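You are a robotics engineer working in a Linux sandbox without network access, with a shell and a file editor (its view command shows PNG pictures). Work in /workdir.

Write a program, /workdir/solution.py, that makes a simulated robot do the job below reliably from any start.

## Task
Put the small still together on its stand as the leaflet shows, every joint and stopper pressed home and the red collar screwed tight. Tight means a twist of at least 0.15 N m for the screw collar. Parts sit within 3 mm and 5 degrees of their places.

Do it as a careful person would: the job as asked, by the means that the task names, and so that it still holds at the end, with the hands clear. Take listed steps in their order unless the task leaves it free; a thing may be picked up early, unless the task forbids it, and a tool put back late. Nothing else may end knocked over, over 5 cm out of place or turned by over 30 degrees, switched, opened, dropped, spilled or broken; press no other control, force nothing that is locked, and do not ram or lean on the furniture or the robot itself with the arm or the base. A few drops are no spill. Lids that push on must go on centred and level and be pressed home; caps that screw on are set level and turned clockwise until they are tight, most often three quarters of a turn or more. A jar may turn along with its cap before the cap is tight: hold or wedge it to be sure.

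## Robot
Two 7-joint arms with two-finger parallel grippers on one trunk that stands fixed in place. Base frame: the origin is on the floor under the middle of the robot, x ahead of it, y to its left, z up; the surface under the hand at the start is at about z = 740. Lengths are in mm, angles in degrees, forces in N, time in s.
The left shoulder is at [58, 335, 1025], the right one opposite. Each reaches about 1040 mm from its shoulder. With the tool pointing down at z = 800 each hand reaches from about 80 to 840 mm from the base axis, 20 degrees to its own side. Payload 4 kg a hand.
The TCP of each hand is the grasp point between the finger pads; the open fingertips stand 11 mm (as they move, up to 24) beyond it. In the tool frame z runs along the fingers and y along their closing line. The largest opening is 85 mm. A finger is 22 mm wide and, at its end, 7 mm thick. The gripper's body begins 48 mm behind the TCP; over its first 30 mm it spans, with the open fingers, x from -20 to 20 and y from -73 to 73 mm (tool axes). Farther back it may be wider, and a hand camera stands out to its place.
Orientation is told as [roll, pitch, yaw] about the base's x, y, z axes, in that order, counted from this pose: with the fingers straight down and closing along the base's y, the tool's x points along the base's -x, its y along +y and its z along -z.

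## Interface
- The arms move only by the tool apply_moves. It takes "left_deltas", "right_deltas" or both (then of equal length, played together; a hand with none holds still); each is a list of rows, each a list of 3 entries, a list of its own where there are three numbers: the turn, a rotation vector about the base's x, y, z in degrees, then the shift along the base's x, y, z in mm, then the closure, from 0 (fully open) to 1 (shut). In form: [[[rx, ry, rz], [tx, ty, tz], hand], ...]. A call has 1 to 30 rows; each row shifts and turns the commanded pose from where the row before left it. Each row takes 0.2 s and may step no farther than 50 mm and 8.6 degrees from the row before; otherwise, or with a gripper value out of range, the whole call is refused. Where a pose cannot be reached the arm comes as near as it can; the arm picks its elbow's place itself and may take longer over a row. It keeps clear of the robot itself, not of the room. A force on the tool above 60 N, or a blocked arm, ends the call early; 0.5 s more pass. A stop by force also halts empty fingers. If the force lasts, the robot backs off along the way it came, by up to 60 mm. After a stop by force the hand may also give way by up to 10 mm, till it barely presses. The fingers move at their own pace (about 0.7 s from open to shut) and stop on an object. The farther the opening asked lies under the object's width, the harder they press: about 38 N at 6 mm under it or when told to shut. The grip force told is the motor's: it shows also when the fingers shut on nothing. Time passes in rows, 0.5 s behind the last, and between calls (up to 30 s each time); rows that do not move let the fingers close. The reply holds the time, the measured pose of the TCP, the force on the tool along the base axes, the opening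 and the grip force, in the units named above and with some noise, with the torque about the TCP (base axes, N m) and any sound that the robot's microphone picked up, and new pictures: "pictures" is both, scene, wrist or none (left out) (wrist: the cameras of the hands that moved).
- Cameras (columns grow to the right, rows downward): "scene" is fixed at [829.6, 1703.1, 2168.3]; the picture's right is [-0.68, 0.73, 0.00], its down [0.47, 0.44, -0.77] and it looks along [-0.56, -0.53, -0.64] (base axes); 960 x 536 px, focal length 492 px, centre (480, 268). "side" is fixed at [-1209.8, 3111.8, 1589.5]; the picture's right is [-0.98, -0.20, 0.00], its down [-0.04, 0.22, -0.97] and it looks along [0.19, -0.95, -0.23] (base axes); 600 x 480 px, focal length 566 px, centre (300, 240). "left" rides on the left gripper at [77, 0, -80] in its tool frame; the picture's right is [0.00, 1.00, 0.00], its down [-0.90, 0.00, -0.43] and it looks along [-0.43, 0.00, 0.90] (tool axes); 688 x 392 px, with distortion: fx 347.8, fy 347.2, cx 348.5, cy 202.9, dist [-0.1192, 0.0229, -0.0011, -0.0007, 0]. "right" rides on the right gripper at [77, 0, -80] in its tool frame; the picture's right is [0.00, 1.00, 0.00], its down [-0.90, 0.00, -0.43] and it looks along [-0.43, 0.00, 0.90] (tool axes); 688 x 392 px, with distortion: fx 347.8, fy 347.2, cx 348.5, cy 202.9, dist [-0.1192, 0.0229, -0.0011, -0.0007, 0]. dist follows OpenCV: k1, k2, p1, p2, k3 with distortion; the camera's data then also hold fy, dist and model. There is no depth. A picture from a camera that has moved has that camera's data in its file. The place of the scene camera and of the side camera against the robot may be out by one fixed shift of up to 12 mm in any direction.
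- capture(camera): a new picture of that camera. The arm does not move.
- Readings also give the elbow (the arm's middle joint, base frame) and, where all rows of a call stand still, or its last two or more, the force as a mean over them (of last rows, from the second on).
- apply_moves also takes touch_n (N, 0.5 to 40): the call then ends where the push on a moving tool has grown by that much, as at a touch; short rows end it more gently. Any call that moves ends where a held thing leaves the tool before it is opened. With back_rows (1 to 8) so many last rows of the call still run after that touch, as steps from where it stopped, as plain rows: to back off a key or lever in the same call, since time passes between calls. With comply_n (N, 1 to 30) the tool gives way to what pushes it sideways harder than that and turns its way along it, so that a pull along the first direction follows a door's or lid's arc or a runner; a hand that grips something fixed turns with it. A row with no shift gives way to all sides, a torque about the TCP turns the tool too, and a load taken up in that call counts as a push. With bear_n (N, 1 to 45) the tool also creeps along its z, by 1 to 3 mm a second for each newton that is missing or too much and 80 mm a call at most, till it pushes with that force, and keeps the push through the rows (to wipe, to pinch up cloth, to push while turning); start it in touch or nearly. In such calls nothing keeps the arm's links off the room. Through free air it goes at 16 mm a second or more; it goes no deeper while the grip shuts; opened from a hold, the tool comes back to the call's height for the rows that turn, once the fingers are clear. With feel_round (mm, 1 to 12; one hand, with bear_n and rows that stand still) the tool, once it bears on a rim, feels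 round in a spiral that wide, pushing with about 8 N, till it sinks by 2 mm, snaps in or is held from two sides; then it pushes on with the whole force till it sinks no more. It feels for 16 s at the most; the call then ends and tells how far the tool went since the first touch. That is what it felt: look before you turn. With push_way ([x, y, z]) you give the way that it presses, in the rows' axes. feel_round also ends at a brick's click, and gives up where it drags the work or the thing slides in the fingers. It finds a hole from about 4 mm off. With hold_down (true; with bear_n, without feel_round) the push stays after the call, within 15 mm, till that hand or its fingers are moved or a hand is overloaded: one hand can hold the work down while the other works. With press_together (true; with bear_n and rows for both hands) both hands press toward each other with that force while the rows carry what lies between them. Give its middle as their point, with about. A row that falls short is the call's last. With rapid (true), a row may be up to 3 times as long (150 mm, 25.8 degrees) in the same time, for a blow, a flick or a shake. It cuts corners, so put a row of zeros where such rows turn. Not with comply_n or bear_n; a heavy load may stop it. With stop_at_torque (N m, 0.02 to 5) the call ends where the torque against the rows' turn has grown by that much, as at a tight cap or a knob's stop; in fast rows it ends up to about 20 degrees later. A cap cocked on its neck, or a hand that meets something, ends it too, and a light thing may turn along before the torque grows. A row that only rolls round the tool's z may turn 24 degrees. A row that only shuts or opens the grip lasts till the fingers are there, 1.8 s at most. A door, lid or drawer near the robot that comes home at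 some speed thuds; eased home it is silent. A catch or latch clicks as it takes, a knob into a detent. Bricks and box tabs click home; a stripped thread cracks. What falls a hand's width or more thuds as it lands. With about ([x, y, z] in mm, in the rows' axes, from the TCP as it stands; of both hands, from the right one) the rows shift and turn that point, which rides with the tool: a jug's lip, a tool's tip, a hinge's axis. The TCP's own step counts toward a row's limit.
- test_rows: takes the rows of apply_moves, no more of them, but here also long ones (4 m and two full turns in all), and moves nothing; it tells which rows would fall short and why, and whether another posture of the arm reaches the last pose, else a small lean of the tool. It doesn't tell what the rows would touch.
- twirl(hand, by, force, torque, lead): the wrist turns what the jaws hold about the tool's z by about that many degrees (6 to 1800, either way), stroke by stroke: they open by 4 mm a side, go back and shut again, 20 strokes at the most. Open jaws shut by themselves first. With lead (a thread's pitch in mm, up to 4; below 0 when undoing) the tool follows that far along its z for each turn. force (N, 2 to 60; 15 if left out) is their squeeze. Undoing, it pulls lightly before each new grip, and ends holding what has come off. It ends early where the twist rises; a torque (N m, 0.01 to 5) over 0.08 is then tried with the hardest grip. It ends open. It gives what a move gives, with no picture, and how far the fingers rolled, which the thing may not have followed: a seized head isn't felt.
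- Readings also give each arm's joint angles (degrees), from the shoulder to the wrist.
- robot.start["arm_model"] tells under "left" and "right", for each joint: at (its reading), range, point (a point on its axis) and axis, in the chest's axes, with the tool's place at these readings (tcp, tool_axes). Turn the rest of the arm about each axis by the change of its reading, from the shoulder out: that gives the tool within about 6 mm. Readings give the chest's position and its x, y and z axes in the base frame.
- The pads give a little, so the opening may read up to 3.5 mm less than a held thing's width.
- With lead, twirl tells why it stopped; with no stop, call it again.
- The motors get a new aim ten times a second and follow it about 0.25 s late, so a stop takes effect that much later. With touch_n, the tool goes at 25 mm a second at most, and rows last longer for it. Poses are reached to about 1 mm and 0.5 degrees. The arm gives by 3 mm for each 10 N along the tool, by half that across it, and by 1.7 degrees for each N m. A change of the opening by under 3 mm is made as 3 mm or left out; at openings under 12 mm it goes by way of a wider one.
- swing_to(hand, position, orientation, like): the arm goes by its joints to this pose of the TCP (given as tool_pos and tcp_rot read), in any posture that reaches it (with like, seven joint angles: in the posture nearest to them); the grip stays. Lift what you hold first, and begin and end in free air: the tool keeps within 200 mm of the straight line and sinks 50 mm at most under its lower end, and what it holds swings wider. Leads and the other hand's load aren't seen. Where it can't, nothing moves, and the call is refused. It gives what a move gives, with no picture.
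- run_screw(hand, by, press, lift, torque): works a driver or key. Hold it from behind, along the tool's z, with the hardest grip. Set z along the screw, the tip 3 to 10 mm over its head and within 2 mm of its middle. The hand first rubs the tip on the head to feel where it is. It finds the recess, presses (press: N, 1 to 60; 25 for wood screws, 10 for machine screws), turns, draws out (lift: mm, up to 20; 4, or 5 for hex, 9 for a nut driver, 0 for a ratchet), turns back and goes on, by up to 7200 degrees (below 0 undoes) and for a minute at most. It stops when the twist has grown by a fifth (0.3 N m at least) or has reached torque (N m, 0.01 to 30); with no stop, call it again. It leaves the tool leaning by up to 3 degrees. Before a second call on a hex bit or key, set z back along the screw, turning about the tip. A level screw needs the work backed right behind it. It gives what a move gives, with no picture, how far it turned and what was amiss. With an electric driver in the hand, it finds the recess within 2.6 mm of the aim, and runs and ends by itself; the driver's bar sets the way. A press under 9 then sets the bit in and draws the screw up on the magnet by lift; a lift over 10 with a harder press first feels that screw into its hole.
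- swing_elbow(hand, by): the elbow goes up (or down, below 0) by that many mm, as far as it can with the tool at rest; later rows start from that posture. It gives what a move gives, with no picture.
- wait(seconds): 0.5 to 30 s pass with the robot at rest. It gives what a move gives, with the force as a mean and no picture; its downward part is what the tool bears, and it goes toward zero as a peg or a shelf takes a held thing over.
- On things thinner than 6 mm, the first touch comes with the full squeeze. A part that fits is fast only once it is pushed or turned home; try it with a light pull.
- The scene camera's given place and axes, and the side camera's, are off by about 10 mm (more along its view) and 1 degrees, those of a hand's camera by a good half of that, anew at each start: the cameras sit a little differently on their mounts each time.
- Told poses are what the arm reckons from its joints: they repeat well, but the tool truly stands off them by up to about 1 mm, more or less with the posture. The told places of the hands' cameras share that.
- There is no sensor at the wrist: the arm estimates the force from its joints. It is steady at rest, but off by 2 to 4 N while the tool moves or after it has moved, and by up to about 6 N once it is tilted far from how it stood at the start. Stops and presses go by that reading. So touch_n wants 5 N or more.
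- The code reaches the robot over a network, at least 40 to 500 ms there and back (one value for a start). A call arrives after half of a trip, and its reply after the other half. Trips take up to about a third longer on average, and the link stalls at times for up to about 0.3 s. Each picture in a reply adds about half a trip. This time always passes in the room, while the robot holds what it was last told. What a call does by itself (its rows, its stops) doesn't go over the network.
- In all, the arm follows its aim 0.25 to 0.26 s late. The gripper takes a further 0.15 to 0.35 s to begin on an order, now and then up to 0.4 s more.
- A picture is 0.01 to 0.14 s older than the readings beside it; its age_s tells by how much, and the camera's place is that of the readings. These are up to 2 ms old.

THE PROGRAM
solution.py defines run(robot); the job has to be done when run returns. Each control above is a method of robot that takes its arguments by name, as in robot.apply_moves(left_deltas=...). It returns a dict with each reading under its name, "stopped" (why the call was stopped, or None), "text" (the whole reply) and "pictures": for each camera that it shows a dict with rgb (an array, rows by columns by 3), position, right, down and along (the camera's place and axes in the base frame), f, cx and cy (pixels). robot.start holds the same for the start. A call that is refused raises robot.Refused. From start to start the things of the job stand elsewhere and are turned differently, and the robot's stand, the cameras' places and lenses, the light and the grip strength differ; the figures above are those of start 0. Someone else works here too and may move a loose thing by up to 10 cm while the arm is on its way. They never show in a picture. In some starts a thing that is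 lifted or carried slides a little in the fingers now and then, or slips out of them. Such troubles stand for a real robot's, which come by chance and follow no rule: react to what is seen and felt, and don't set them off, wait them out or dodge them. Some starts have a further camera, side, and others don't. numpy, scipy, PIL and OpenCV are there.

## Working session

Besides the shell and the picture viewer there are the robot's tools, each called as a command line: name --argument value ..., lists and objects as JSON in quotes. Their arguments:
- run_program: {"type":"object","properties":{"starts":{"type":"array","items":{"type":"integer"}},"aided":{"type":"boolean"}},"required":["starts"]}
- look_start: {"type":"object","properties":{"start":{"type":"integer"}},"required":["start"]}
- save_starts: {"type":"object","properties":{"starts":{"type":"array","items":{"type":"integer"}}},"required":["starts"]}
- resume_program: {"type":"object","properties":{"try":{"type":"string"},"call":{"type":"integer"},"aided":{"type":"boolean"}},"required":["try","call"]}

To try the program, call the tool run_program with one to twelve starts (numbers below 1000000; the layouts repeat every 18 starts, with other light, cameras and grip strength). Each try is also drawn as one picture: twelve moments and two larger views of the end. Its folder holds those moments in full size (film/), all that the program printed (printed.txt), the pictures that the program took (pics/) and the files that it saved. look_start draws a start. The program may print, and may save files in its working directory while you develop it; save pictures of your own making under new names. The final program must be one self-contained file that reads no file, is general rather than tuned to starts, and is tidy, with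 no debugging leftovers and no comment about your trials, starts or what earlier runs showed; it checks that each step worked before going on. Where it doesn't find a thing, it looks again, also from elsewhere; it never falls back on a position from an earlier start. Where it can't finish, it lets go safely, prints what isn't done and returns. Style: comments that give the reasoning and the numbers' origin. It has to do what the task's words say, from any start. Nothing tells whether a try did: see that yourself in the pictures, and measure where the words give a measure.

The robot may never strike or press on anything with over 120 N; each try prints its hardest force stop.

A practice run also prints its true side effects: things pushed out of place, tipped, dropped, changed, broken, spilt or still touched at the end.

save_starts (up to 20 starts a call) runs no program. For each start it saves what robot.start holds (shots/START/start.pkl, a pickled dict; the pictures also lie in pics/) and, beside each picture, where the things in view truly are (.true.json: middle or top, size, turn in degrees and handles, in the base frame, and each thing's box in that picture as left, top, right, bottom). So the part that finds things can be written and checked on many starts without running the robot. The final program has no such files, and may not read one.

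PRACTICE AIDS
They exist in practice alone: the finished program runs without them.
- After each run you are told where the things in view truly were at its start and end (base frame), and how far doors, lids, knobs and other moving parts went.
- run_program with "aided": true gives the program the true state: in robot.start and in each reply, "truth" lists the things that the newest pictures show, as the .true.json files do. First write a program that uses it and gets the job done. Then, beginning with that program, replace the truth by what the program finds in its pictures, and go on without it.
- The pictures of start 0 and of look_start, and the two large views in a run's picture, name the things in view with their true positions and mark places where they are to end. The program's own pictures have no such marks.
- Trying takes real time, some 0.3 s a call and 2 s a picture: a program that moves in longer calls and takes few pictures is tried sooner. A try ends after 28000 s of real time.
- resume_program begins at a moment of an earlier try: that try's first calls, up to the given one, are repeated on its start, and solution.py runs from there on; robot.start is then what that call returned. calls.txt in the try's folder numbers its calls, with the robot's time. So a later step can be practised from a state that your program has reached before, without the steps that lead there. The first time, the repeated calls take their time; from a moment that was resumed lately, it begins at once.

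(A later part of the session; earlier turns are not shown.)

run_program --starts '[0]'

```text
start 0: the program ran to its end; ended at 70 s after 43 calls; force stops 0; side effects: none; picture: runs/007_start0/film.png
truly, at the start (base frame, mm): heating block middle [490.0, 261.0, 760.0], turned -61.0 degrees; boiling flask middle [394.0, 89.0, 781.0], turned -167.0 degrees; copper gauze roll middle [655.0, 357.0, 788.0], turned -90.0 degrees; lagging sleeve middle [445.0, 388.0, 772.0], turned -128.0 degrees; cork mat middle [464.0, -322.0, 744.0], turned 90.0 degrees; cooling block middle [649.0, 62.0, 759.0], turned -50.0 degrees; graduated receiver middle [448.0, -227.0, 774.0], turned -18.0 degrees; sealing bush middle [637.0, -264.0, 773.0], turned -95.0 degrees; stem thermometer middle [629.0, -363.0, 796.0], turned -95.0 degrees; fractionating column middle [607.0, 213.0, 755.0], turned -85.0 degrees; vent adaptor middle [498.0, -10.0, 770.0], turned 8.0 degrees; coil condenser middle [524.0, -450.0, 753.0], turned -36.0 degrees; drying tube middle [757.0, -388.0, 751.0], turned -37.0 degrees; vent plug middle [694.0, -84.0, 749.0], turned -67.0 degrees; still bridge middle [756.0, 270.0, 752.0], turned 11.0 degrees; screw collar middle [633.0, -314.0, 777.0], turned -95.0 degrees
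truly, at the end (base frame, mm): heating block middle [490.0, 261.0, 760.0], turned -61.0 degrees; boiling flask middle [394.0, 89.0, 781.0], turned -167.0 degrees; copper gauze roll middle [655.0, 357.0, 788.0], turned -90.0 degrees; lagging sleeve middle [445.0, 388.0, 772.0], turned -128.0 degrees; cork mat middle [464.0, -322.0, 744.0], turned 90.0 degrees; cooling block middle [649.0, 62.0, 759.0], turned -50.0 degrees; graduated receiver middle [448.0, -227.0, 774.0], turned -18.0 degrees; stem thermometer middle [629.0, -363.0, 796.0], turned -95.0 degrees; fractionating column middle [607.0, 213.0, 755.0], turned -85.0 degrees; vent adaptor middle [498.0, -10.0, 770.0], turned 8.0 degrees; coil condenser middle [524.0, -450.0, 753.0], turned -36.0 degrees; drying tube middle [757.0, -388.0, 751.0], turned -37.0 degrees; vent plug middle [694.0, -84.0, 749.0], turned -67.0 degrees; still bridge middle [756.0, 270.0, 752.0], turned 11.0 degrees; screw collar middle [633.0, -314.0, 777.0], turned -95.0 degrees; joint stopper middle [511.0, -192.0, 751.0], turned 154.0 degrees
85.1
90 20.5
180 20.5
-90 40.5
touch [329.99 299.02 764.33] [ 0.7 -1.6  0.1] stopped in row 22 (left hand): the force on the tool changed by as much as was asked; the commanded pose now lies on the row's line, as far along as the tool got 58.1
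clock: 58.1
left_tool_pos: [329.3, 299.1, 763.9]
left_tcp_rot: [-0.2, 0.1, 180.0]
left_wrist_force: [0.7, -1.6, 0.1]
left_torque: [0.36, 0.21, -0.16]
left_finger_gap: 0.0
left_grip_force: 27.6
left_joint angles: [-33.4, 48.8, -58.3, 137.8, 77.0, 41.3, -86.3]
left_elbow: [317.2, 509.0, 1306.0]
right_tool_pos: [484.8, -154.1, 1050.6]
right_tcp_rot: [90.1, 0.0, 25.5]
right_wrist_force: [2.4, -0.8, 1.1]
right_torque: [0.16, 0.07, 0.24]
right_finger_gap: 85.1
right_grip_force: 0.1
right_joint angles: [-23.7, 57.6, -24.9, 79.2, -51.4, 102.3, -138.2]
right_elbow: [381.9, -477.7, 1252.1]
left joints allow a turn about the tool's z of: [270.0, -240.0]
chest position: [-0.1, 0.1, 1024.8]
chest axes: [[1.0, 0.0, 0.0], [0.0, 1.0, 0.0], [0.0, 0.0, 1.0]]
stopped in row 22 (left hand): the force on the tool changed by as much as was asked; the commanded pose now lies on the row's line, as far along as the tool got
still [330.19 299.12 764.33] [ 0.6 -1.7 -0.1] None 59.4
down2 [330.09 299.12 764.23] [ 1.4 -2.6  5.5] None 60.5
down2 [330.09 299.12 764.23] [ 1.  -2.  11.9] None 61.7
down2 [330.09 299.12 764.23] [ 0.5 -1.6 18.3] None 62.8
still [330.09 299.12 764.23] [ 0.6 -1.6 18.3] None 64.0
up5 [330.09 299.22 764.23] [ 1.6 -2.7  3. ] None 65.1
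bear [330.09 299.12 764.23] [ 0.4 -1.7 21.6] None 67.7
clock: 67.7
left_tool_pos: [329.4, 299.2, 763.8]
left_tcp_rot: [-0.2, 0.1, 180.0]
left_wrist_force: [0.4, -1.7, 21.6]
left_mean force: [-0.03, -1.17, 19.3]
left_torque: [0.33, 0.38, -0.16]
left_finger_gap: 0.0
left_grip_force: 26.8
left_joint angles: [-33.2, 48.6, -57.9, 137.8, 77.0, 40.9, -86.3]
left_elbow: [316.0, 508.0, 1306.9]
right_tool_pos: [484.6, -154.3, 1050.7]
right_tcp_rot: [90.1, 0.0, 25.5]
right_wrist_force: [2.5, -0.8, 1.2]
right_mean force: [2.49, -0.81, 1.18]
right_torque: [0.14, 0.04, 0.25]
right_finger_gap: 85.1
right_grip_force: 0.0
right_joint angles: [-23.7, 57.6, -24.9, 79.2, -51.4, 102.3, -138.2]
right_elbow: [381.3, -478.1, 1251.9]
left joints allow a turn about the tool's z of: [270.0, -240.0]
chest position: [-0.3, -0.1, 1024.8]
chest axes: [[1.0, 0.0, 0.0002], [0.0, 1.0, 0.0002], [-0.0002, -0.0002, 1.0]]
still [330.09 299.12 764.23] [ 0.4 -1.7 21.7] None 68.8
up20 [329.69 300.12 777.23] [-0.6 -0.5 -1.7] None 70.0
```

```bash
cd /workdir; ls; ls src tools tmp runs; wc -l src/*.py; cat src/a_head.py src/b_kin.py
```

```text
pics
runs
shots
solution.py
src
start0
tmp
tools
runs:
002_start0
003_start0
004_start0
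005_start0
005_start5
006_start1
006_start10
006_start11
006_start12
006_start13
006_start2
006_start3
006_start4
006_start6
006_start7
006_start8
006_start9
007_start0

src:
a_head.py
b_kin.py
c_shapes.py
d_things.py
e_vision.py
f_motion.py

tmp:
cal.pkl
exp1.py
fix.pkl
k.py
k2.py
lib_z.py
m.png
m1.png
m2.png
m3.png
poses.pkl

tools:
ba.py
base.py
build.py
cam.py
common.py
dims.py
fitfix.py
kin0.py
mk.py
montage.py
rect.py
   85 src/a_head.py
   83 src/b_kin.py
  181 src/c_shapes.py
  107 src/d_things.py
  348 src/e_vision.py
  189 src/f_motion.py
  993 total
"""Builds the small still of the leaflet on its stand.

Lengths are in mm, forces in N, angles in degrees. A pose is a 4 x 4 matrix in the base frame.
"""
import itertools
import math
from dataclasses import dataclass, field

import cv2
import numpy as np
from scipy.linalg import block_diag
from scipy.spatial.transform import Rotation

X, Y, Z = np.eye(3)
SIDES = ("left", "right")


# ---------------------------------------------------------------- poses

def unit(v):
    v = np.asarray(v, float)
    return v / np.maximum(np.linalg.norm(v, axis=-1, keepdims=True), 1e-12)


def turn(rotvec):
    """Rotation matrices of rotation vectors."""
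    v = np.asarray(rotvec, float)
    return Rotation.from_rotvec(v.reshape(-1, 3), degrees=True).as_matrix().reshape(v.shape + (3,))


def turn_of(R):
    """Rotation vectors of rotation matrices."""
    R = np.asarray(R, float)
    return Rotation.from_matrix(R.reshape(-1, 3, 3)).as_rotvec(degrees=True).reshape(R.shape[:-1])


def pose(R=np.eye(3), p=(0.0, 0.0, 0.0)):
    R, p = np.asarray(R, float), np.asarray(p, float)
    T = np.zeros(np.broadcast_shapes(R.shape[:-2], p.shape[:-1]) + (4, 4))
    T[..., :3, :3], T[..., :3, 3], T[..., 3, 3] = R, p, 1.0
    return T


def spin(angle, axis=Z):
    return pose(turn(np.multiply.outer(angle, axis)))


def shifted(T, by):
    return pose(p=by) @ T


def inverse(T):
    R = np.swapaxes(T[..., :3, :3], -1, -2)
    return pose(R, -np.einsum("...ij,...j->...i", R, T[..., :3, 3]))


def carry(T, points):
    """Points (n x 3) moved by one pose or by each of many."""
    return np.asarray(points, float) @ np.swapaxes(T[..., :3, :3], -1, -2) + T[..., None, :3, 3]


def frame(z, x):
    """The rotation whose z is along z and whose x is as near to x as can be."""
    z = unit(z)
    y = unit(np.cross(z, x))
    return np.stack(np.broadcast_arrays(np.cross(y, z), y, z), -1)


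def angle_between(a, b):
    return np.degrees(np.arccos(np.clip(np.sum(unit(a) * unit(b), -1), -1, 1)))


def wrap(angle):
    return (np.asarray(angle) + 180.0) % 360.0 - 180.0


def heading(v):
    return np.degrees(np.arctan2(v[..., 1], v[..., 0]))


def level(angle):
    """The level unit vector with that heading."""
    a = np.radians(angle)
    return np.stack([np.cos(a), np.sin(a), 0 * a], -1)


# ---------------------------------------------------------------- arm kinematics

TOOL_DOWN = np.diag([-1.0, 1.0, -1.0])  # the tool's axes where roll, pitch and yaw read zero


def told_pose(reply, side):
    R = Rotation.from_euler("xyz", reply[side + "_tcp_rot"], degrees=True).as_matrix()
    return pose(R @ TOOL_DOWN, reply[side + "_tool_pos"])


def axis_turn(axis, angle):
    K = np.cross(np.eye(3), axis)
    a = np.radians(angle)[..., None, None]
    return np.eye(3) + np.sin(a) * K + (1 - np.cos(a)) * (K @ K)


class Kinematics:
    """One arm as robot.start tells it, turned back to where all joints read zero (straight up)."""

    def __init__(self, start, side):
        model = start["arm_model"][side]
        self.low, self.high = np.array(model["range"], float).T
        T = pose(np.array(start["chest axes"]).T, start["chest position"])
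        self.points, self.axes = np.zeros((7, 3)), np.zeros((7, 3))
        for j, (point, axis, at) in enumerate(zip(model["point"], unit(model["axis"]), model["at"])):
            self.points[j], self.axes[j] = carry(T, [point])[0], T[:3, :3] @ axis
            R = turn(-at * axis)
            T = T @ pose(R, point - R @ point)
        self.tool = T @ pose(frame(model["tool_axes"][2], model["tool_axes"][0]), model["tcp"])
        self.shoulder = np.append(self.points[0, :2], self.points[1, 2])
        self.upper, self.fore, self.wrist = np.diff([*self.points[[1, 3, 5], 2], self.tool[2, 3]])
        self.signs = np.sign(self.axes.sum(1))

    def forward(self, q):
        """Tool poses, and a point on and the direction of every joint's axis."""
        R, t, points, axes = np.eye(3), np.zeros(q.shape[:-1] + (3,)), [], []
        for j in range(7):
            points.append(t + R @ self.points[j])
            R = R @ axis_turn(self.axes[j], q[..., j])
            t = points[-1] - R @ self.points[j]
            axes.append(R @ self.axes[j])
        return pose(R, t) @ self.tool, np.stack(points, -2), np.stack(axes, -2)

    def follow(self, q, T, rounds=4):
        """Joint angles near q that reach T (damped Newton steps), and whether they do."""
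        for i in range(rounds + 1):
            now, points, axes = self.forward(q)
            # Turns count at a lever of 300 mm, about the hand's length.
            miss = np.concatenate([T[..., :3, 3] - now[..., :3, 3],
                                   300 * np.radians(turn_of(T[..., :3, :3] @ np.swapaxes(now[..., :3, :3], -1, -2)))], -1)
            if i == rounds:
                return q, (np.linalg.norm(miss, axis=-1) < 1.0) & (self.slack(q) > 0)
            J = np.concatenate([np.cross(axes, now[..., None, :3, 3] - points), 300 * axes], -1)
            step = J @ np.linalg.solve(np.swapaxes(J, -1, -2) @ J + 16 * np.eye(6), miss[..., None])
            q = q + np.degrees(step[..., 0])

    def slack(self, q):
        """How far the nearest joint is from its end; a nearly straight elbow counts as an end."""
        return np.minimum(np.minimum(q - self.low, self.high - q).min(-1), q[..., 3] - 10)

    def postures(self, T, swivel, flip):
        """Closed-form joint angles with the elbow turned by swivel from its highest place and the wrist
        bent to the side flip (+1 or -1). Offsets of up to 12 mm in the arm are left to follow()."""
        to_wrist = T[..., :3, 3] - self.wrist * T[..., :3, 2] - self.shoulder
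        d = np.linalg.norm(to_wrist, axis=-1, keepdims=True)
        u = to_wrist / d
        along = (self.upper ** 2 - self.fore ** 2 + d ** 2) / (2 * d)
        out = np.sqrt(np.maximum(self.upper ** 2 - along ** 2, 1.0))
        up = unit(Z - u * u[..., 2:])
        s = np.radians(swivel)[..., None]
        elbow = along * u + out * (np.cos(s) * up + np.sin(s) * np.cross(u, up))
        R3 = frame(elbow, to_wrist - elbow)
        bend = angle_between(elbow, to_wrist - elbow)
        R7 = np.swapaxes(R3 @ axis_turn(Y, bend), -1, -2) @ T[..., :3, :3] @ self.tool[:3, :3].T

        def zyz(R, side):
            return [np.degrees(np.arctan2(side * R[..., 1, 2], side * R[..., 0, 2])),
                    side * np.degrees(np.arccos(np.clip(R[..., 2, 2], -1, 1))),
                    np.degrees(np.arctan2(side * R[..., 2, 1], -side * R[..., 2, 0]))]
        q = np.stack(np.broadcast_arrays(*zyz(R3, 1), bend, *zyz(R7, flip)), -1) * self.signs
        return q, (d[..., 0] < self.upper + self.fore) & (self.slack(q) > 0)
```

```bash
cd /workdir; cat src/c_shapes.py src/d_things.py
```

```text
# ---------------------------------------------------------------- solids and shapes

class Solids:
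    """Boxes and cylinders (round about their z), each with a pose and three half sizes."""

    def __init__(self, T=np.zeros((0, 4, 4)), half=np.zeros((0, 3)), round_=np.zeros(0, bool)):
        self.T, self.half, self.round = T, half, round_

    @staticmethod
    def box(low, high):
        low, high = np.array(low, float), np.array(high, float)
        return Solids(pose(p=(low + high) / 2)[None], np.abs(high - low)[None] / 2, np.array([False]))

    @staticmethod
    def cylinder(a, b, r):
        a, b = np.array(a, float), np.array(b, float)
        T = pose(frame(b - a, [0.8, 0.6, 0.01]), (a + b) / 2)
        return Solids(T[None], np.array([[r, r, np.linalg.norm(b - a) / 2]]), np.array([True]))

    @staticmethod
    def union(many):
        many = [Solids(), *many]
        return Solids(*(np.concatenate([getattr(s, key) for s in many]) for key in ("T", "half", "round")))

    def at(self, T):
        return Solids(T @ self.T, self.half, self.round)

    def each(self, keep):
        return Solids(self.T[keep], self.half[keep], self.round[keep])

    def distance(self, points, far=1e4):
        """Signed distance from each point to the nearest solid, counted up to far."""
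        flat = np.reshape(points, (-1, 3))
        best = np.full(len(flat), float(far))
        if len(flat):
            spread = np.einsum("mij,mj->mi", np.abs(self.T[:, :3, :3]), self.half) + far
            near = (self.T[:, :3, 3] + spread > flat.min(0)) & (self.T[:, :3, 3] - spread < flat.max(0))
            for m in np.flatnonzero(near.all(1)):
                x, y, z = np.abs(self.T[m, :3, :3].T @ (flat - self.T[m, :3, 3]).T)
                hx, hy, hz = self.half[m]
                over = [np.sqrt(x * x + y * y) - hx, z - hz] if self.round[m] else [x - hx, y - hy, z - hz]
                outside = np.sqrt(sum(np.maximum(o, 0) ** 2 for o in over))
                best = np.minimum(best, outside + np.minimum(np.maximum.reduce(over), 0))
        return best.reshape(np.shape(points)[:-1])

    def cross(self, a, b, grow=0.0):
        """Whether the straight line from each a to its b runs through a solid."""
        hit = np.zeros(np.broadcast_shapes(np.shape(a), np.shape(b))[:-1], bool)
        for T, half, round_ in zip(self.T, self.half + grow, self.round):
            p, d = (a - T[:3, 3]) @ T[:3, :3], (b - a) @ T[:3, :3] + 1e-9
            first, last = -p / d - half / np.abs(d), -p / d + half / np.abs(d)
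            first, last = np.maximum(first.max(-1), 0), np.minimum(last.min(-1), 1)
            inside = first < last
            if round_:
                nearest = np.clip(-np.sum((p * d)[..., :2], -1) / np.sum((d * d)[..., :2], -1), first, last)
                inside &= np.linalg.norm((p + nearest[..., None] * d)[..., :2], axis=-1) < half[0]
            hit |= inside
        return hit


# A colour is the red, green and blue of the thing against those of the grey table, in logarithms and
# without their mean; white and black have no hue.
HUES = {"blue": (-0.68, -0.06, 0.73), "yellow": (0.52, 0.28, -0.81), "brown": (0.67, 0.06, -0.73),
        "red": (0.81, -0.35, -0.46), "green": (-0.69, 0.72, -0.03), "purple": (0.23, -0.79, 0.56),
        "copper": (0.71, 0.0, -0.71)}
COLOURS = [*HUES, "white", "black"]
# The mix of the three channels in which the edge of such a colour falls off most clearly.
MIXES = {**HUES, "copper": (0.3, -0.2, -0.9), "brown": (0.9, 0.1, -0.7), "white": (0.58, 0.58, 0.58), "black": (-0.58, -0.58, -0.58)}


# An edge shows where it is part of the outline, or wherever its face is seen, or in both cases.
OUTLINE, FACE, BOTH = range(3)


@dataclass
class Rod:
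    """A round piece of a part from a to b, in the part's frame; without a colour it is clear glass.
    rim is the colour in which its top face stands out, bore the radius of the hole in that face."""
    a: np.ndarray
    b: np.ndarray
    ra: float
    rb: float
    colour: str = None
    rim: str = None
    bore: float = 0.0


def rod(z0, z1, r, colour=None, x=0.0, foot=None, **top):
    """An upright rod; foot is its lower radius where it tapers."""
    return Rod(np.array([x, 0.0, z0]), np.array([x, 0.0, z1]), foot or r, r, colour, **top)


def tube(a, b, r, colour=None):
    return Rod(np.array(a, float), np.array(b, float), r, r, colour)


class Shape:
    """What is known of a rigid thing: its solids, the edges that a camera can see on it, and probes
    (points that show a known colour, or lack it, from every side). Edges come in groups, one to a piece."""

    def __init__(self, rods=(), boxes=(), probes=()):
        self.rods, self.corners, self.flanks, self.probes, self.groups = rods, [], [], list(probes), 0
        each = [Solids.cylinder(r.a, r.b, max(r.ra, r.rb)) for r in rods]
        self.solids = Solids.union([*each, *boxes])
        self.opaque = Solids.union([*(Solids.cylinder(r.a, r.b, min(r.ra, r.rb)) for r in rods if r.colour), *boxes])
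        self.hull, beside = np.zeros((0, 3)), []
        for r, solid in zip(rods, each):
            axis, length = solid.T[0, :3, 2], 2 * solid.half[0, 2]
            around = level(np.arange(0, 360, 15)) @ solid.T[0, :3, :3].T
            self.hull = np.concatenate([self.hull, r.a + r.ra * around, r.b + r.rb * around])
            if r.colour:
                self.circle(r.a, -axis, r.ra, r.colour, OUTLINE)
                self.circle(r.b, axis, r.rb, r.colour, BOTH if r.colour == "white" and r.bore else OUTLINE)
                count = max(2, min(10, round(length / 3)))
                for t, side in itertools.product((np.arange(count) + 0.75) / (count + 0.5), (1, -1)):
                    self.flanks.append([*(r.a + t * (r.b - r.a)), *axis, r.ra + t * (r.rb - r.ra),
                                        (r.rb - r.ra) / length, side, COLOURS.index(r.colour), self.groups])
                self.probes += [(r.a + t * (r.b - r.a) + (min(r.ra, r.rb) - 2) * v, r.colour)
                                for t in (0.96 if r.bore else 0.8, 0.3) for v in around[::6]]
                beside += [(p, r.colour) for p in (*(r.b + (r.rb + 8) * around[::6]), r.a - 9 * axis, r.b + 9 * axis)]
            elif r.rim:
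                self.circle(r.b, axis, r.rb, r.rim, FACE)
                self.probes += [(r.b + (r.rb + r.bore) / 2 * v, r.rim) for v in around[::3]]
                beside += [(p, r.rim) for p in r.b + (r.rb + 8) * around[::6]]
            if r.bore:
                self.circle(r.b, axis, -r.bore, r.rim or r.colour, FACE)
            self.groups += bool(r.colour or r.rim)
        self.probes += [(p, "not " + colour) for p, colour in beside if self.opaque.distance(p) > 5]
        self.marks = np.array([end for r in rods for end in (r.a, r.b)] or [(0, 100, 0), (0, -100, 0)])
        self.middle = (self.hull.min(0) + self.hull.max(0)) / 2 if len(rods) else np.zeros(3)

    def corner(self, point, face, side, colour, kind):
        """A point on the edge between two faces with these normals."""
        self.corners.append([*point, *face, *side, kind, COLOURS.index(colour), self.groups])

    def circle(self, centre, face, radius, colour, kind):
        """A radius below zero makes it the edge of a hole."""
        count = 4 * max(2, min(8, round(abs(radius) / 2.2)))
        for v in level((np.arange(count) + 0.5) * 360 / count) @ frame(face, [0.8, 0.6, 0.01]).T:
            self.corner(centre + abs(radius) * v, face, np.sign(radius) * v, colour, kind)

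    def line(self, a, b, face, side, colour, count):
        for point in np.linspace(a, b, count):
            self.corner(point, face, side, colour, FACE)
        self.groups += 1

    def slab(self, half_x, half_y, z, edge, colour):
        """The four edges of a level top face."""
        for sx, sy in ((1, 0), (-1, 0), (0, 1), (0, -1)):
            middle, run = np.array([sx * half_x, sy * half_y, z]), np.array([sy * (half_x - 6), sx * (half_y - 6), 0])
            self.line(middle - run, middle + run, Z, (sx, sy, 0), edge, round(np.linalg.norm(run) / 6))
        self.probes += [((sx * (half_x - 5), sy * (half_y - 5), z), colour)
                        for sx, sy in itertools.product((-1, 1), (-1, -0.5, 0, 0.5, 1))]

    def outline(self, eye):
        """For each eye (n x 3, in the shape's frame): the edge points, the way out of the shape across
        the line of sight at each, whether it shows, its colour and its group."""
        eye = eye[:, None]
        c = np.array(self.corners).reshape(-1, 12)
        point, face, side, kind = c[:, :3], c[:, 3:6], c[:, 6:9], c[:, 9]
        sight = unit(eye - point)
        on_face, on_side = np.sum(sight * face, -1), np.sum(sight * side, -1)
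        shows = (kind != OUTLINE) & (on_face > 0.35) | (kind != FACE) & (on_face * on_side < 0)
        way = unit(np.abs(on_face)[..., None] * side - (np.sign(on_face) * on_side)[..., None] * face)

        f = np.array(self.flanks).reshape(-1, 11)
        centre, axis, radius, slope, hand = f[:, :3], f[:, 3:6], f[:, 6:7], f[:, 7:8], f[:, 8:9]
        height = np.sum((eye - centre) * axis, -1, keepdims=True)
        toward = eye - centre - height * axis
        cos = (radius + slope * height) / (np.linalg.norm(toward, axis=-1, keepdims=True) + 1e-9)
        out = cos * unit(toward) + hand * np.sqrt(np.maximum(1 - cos ** 2, 0)) * np.cross(axis, unit(toward))

        points = np.concatenate([np.broadcast_to(point, way.shape), centre + radius * out], 1)
        ways = np.concatenate([way, unit(out - slope * axis)], 1)
        shows = np.concatenate([shows, np.abs(cos[..., 0]) < 0.9], 1)
        # An outline with more of the same thing right behind it has no contrast.
        behind = np.concatenate([np.where(kind == OUTLINE, 40.0, 0.0), np.full(len(f), 40.0)])[:, None]
        shows &= ~self.opaque.cross(points + 0.3 * ways - behind * unit(eye - points), eye, grow=-0.3)
        return points, ways, shows, *np.concatenate([c[:, 10:], f[:, 9:]]).astype(int).T


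# ---------------------------------------------------------------- the things of the job
# Sizes are measured on the parts. A part's frame has its origin at the middle of its lower end and
# its z upward as it sits in the still; x points to its side branch, where it has one.

def cone(z=0.0, x=0.0):
    return rod(z, z + 21, 9.3, "white", x, foot=8.0)


def socket(top, x=0.0, length=22.0, r=12.3):
    return rod(top - length, top, r, "white", x, bore=r - 2.4)


SPAN = 120.0  # between the two pegs, and so between the bridge's legs
PARTS = {
    "heating block": Shape([rod(0, 40, 28.3, rim="white", bore=22)]),
    "cork mat": Shape([rod(0, 8, 28.8, "brown", bore=8.5)]),
    "flask": Shape([rod(0, 52, 20), rod(52, 61, 16), socket(82)]),
    "cooling block": Shape([rod(0, 38, 25.8, "blue", rim="white", bore=17.5)]),
    "column": Shape([cone(), rod(21, 28, 16.5), rod(28, 130, 11.5), socket(151)]),
    "receiver": Shape([rod(0, 44, 16), socket(68)]),
    "gauze": Shape([rod(0, 88, 6.8, "copper")]),
    "adaptor": Shape([cone(), rod(21, 40, 12), socket(61), tube((10, 0, 28), (44, 0, 28), 5),
                      rod(22, 39, 10, x=45), socket(56, x=45, length=17, r=10.2)]),
    "sleeve": Shape([rod(0, 65, 21.9, "yellow", rim="white", bore=14.7)]),
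    "condenser": Shape([cone(), rod(21, 88, 16), socket(109)], probes=[((0, 0, z), "blue") for z in range(35, 80, 6)]),
    "drying tube": Shape([rod(0, 16, 7.2, "white", foot=6.3), rod(16, 55, 11), rod(20, 50, 9.2, "brown"), rod(55, 69, 9)]),
    "bridge": Shape([cone(), rod(21, 40, 12), socket(60, length=20), tube((10, 0, 29), (110, 0, 49), 6),
                     cone(6, SPAN), rod(27, 67, 12, x=SPAN), rod(67, 80, 9, x=SPAN)]),
    "plug": Shape([rod(0.5, 10, 4.8, "green"), rod(10, 21.8, 8.8, "green")]),
    "bush": Shape([rod(0, 14, 6.3, "white", bore=3.3)]),
    "stopper": Shape([rod(0, 17, 6.9, "purple", foot=5.9), rod(17, 30.8, 11.5, "purple")]),
    "collar": Shape([rod(0, 21, 13, "red", rim="white", bore=4.2)]),
    "thermometer": Shape([rod(0, 46, 3), rod(46, 56, 7, "black"), rod(56, 103, 2.7, "white")]),
}
SQUAT = ("heating block", "cork mat", "cooling block")  # too wide to lie on their sides
BRANCHED = {"adaptor": 29.0, "bridge": 3.0}  # with the lean at which they stand on both of their ends
LYING_TILT = {"column": 92.0, "stopper": 72.0}  # from upright; these two are thicker at one end
IN_RACK = {"gauze": 4.0, "thermometer": 4.0, "bush": 26.0, "collar": 26.0}  # their lower ends above the table

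# The stand and the racks have their origin on the table under their middle and their length along y.
STAND_TOP, RACK_TOP = 20.5, 26.0
STAND = Shape(boxes=[Solids.box((-50, -125, 0), (50, 125, STAND_TOP)), Solids.box((-12, -146, 0), (12, 146, 9)),
                     *(Solids.cylinder((0, y, 0), (0, y, 37), 8) for y in (SPAN / 2, -SPAN / 2))])
STAND.circle(np.array([0, SPAN / 2, STAND_TOP]), Z, -36, "white", FACE)
STAND.slab(49.75, 124.5, STAND_TOP, "white", "white")
STAND.probes += [((25 * s, SPAN / 2, STAND_TOP), "not white") for s in (1, -1)]


def rack(half_x, half_y):
    shape = Shape(boxes=[Solids.box((-half_x, -half_y, 0), (half_x, half_y, RACK_TOP))])
    shape.slab(half_x + 0.1, half_y + 0.1, RACK_TOP, "white", "brown")
    shape.probes += [((0, s * (half_y + 15), RACK_TOP), "not brown") for s in (1, -1)]
    shape.probes += [((s * (half_x + 15), y, RACK_TOP), "not brown") for s in (1, -1) for y in (-80, 80)]
    return shape


LONG_RACK, WIDE_RACK = rack(28, 140), rack(58, 125)

# The leaflet's origin is the middle of its lower edge; it leans away from the robot.
LEAN = turn([0, 28.8, 0])
LEAFLET = Shape(boxes=[Solids.box((0, -210, 0), (8, 210, 298)).at(pose(LEAN)), Solids.box((0, -210, -5), (195, 210, 2)),
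                       Solids.box((60, -180, 0), (195, 180, 110))])
LEAFLET.line((0, -200, 0), (0, 200, 0), -LEAN[:, 0], -LEAN[:, 2], "white", 24)
for _y in (-210, 210):
    LEAFLET.line(LEAN @ (0, _y, 10), LEAN @ (0, _y, 150), -LEAN[:, 0], np.sign(_y) * Y, "white", 10)
LEAFLET.probes += [(LEAN @ (0, y, z), "white") for y in (-204, -100, 0, 100, 204) for z in (6, 60)]
LEAFLET.probes += [((-6, y, 0), "not white") for y in (-190, -100, 0, 100, 190)]
LEAFLET.probes += [((10, y, 20), "not white") for y in (-220, 220)]
FIXTURES = {"stand": STAND, "leaflet": LEAFLET, "wide rack": WIDE_RACK, "long rack": LONG_RACK}


# ---------------------------------------------------------------- the hand

OPEN = 85.0
CAMERA = pose(frame([-0.4305, 0, 0.9026], Y), [77, 0, -80])  # the told place of a hand's camera


def fingertip(gap):
    """How far the fingertips stand beyond the TCP: a 57.5 mm link carries them from 11 to 24 mm."""
    return np.sqrt(57.5 ** 2 - (gap / 2 - 5.5) ** 2) - 33.0


def hand_solids(gap):
    tip, solids = fingertip(gap), []
    for s in (1, -1):
        y = s * gap / 2
        solids += [Solids.box((-11, y, tip - 38), (11, y + s * 7.5, tip)),
                   Solids.box((-8, y, tip - 50), (8, y + s * 14, tip - 5)),
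                   Solids.box((-20, y, tip - 62), (20, y + s * 18, tip - 37)),
                   Solids.box((-14, y, tip - 85), (14, y + s * 32, tip - 42)),
                   Solids.box((-20, s * 8, -80), (20, y + s * 14, tip - 58))]
    return Solids.union([*solids, Solids.cylinder((0, 0, -330), (0, 0, -70), 46)])


def finger_shape(gap):
    """The dark outline of the pads and the light strips on their sides, as the hand's camera sees them."""
    tip, shape = fingertip(gap), Shape()
    for s in (1, -1):
        y = s * gap / 2
        shape.line((-7, y, tip), (7, y, tip), -s * Y, Z, "black", 5)
        shape.line((-11, y, tip - 28), (-11, y, tip - 5), -s * Y, -X, "black", 7)
        shape.line((11, y + s * 1.5, tip - 34), (11, y + s * 1.5, tip - 5), X, -s * Y, "white", 7)
        shape.line((11, y + s * 6.6, tip - 34), (11, y + s * 6.6, tip - 12), X, s * Y, "white", 6)
        shape.line((11, y + s * 3, tip - 37.5), (11, y + s * 6, tip - 37.5), X, -Z, "white", 3)
    return shape
```

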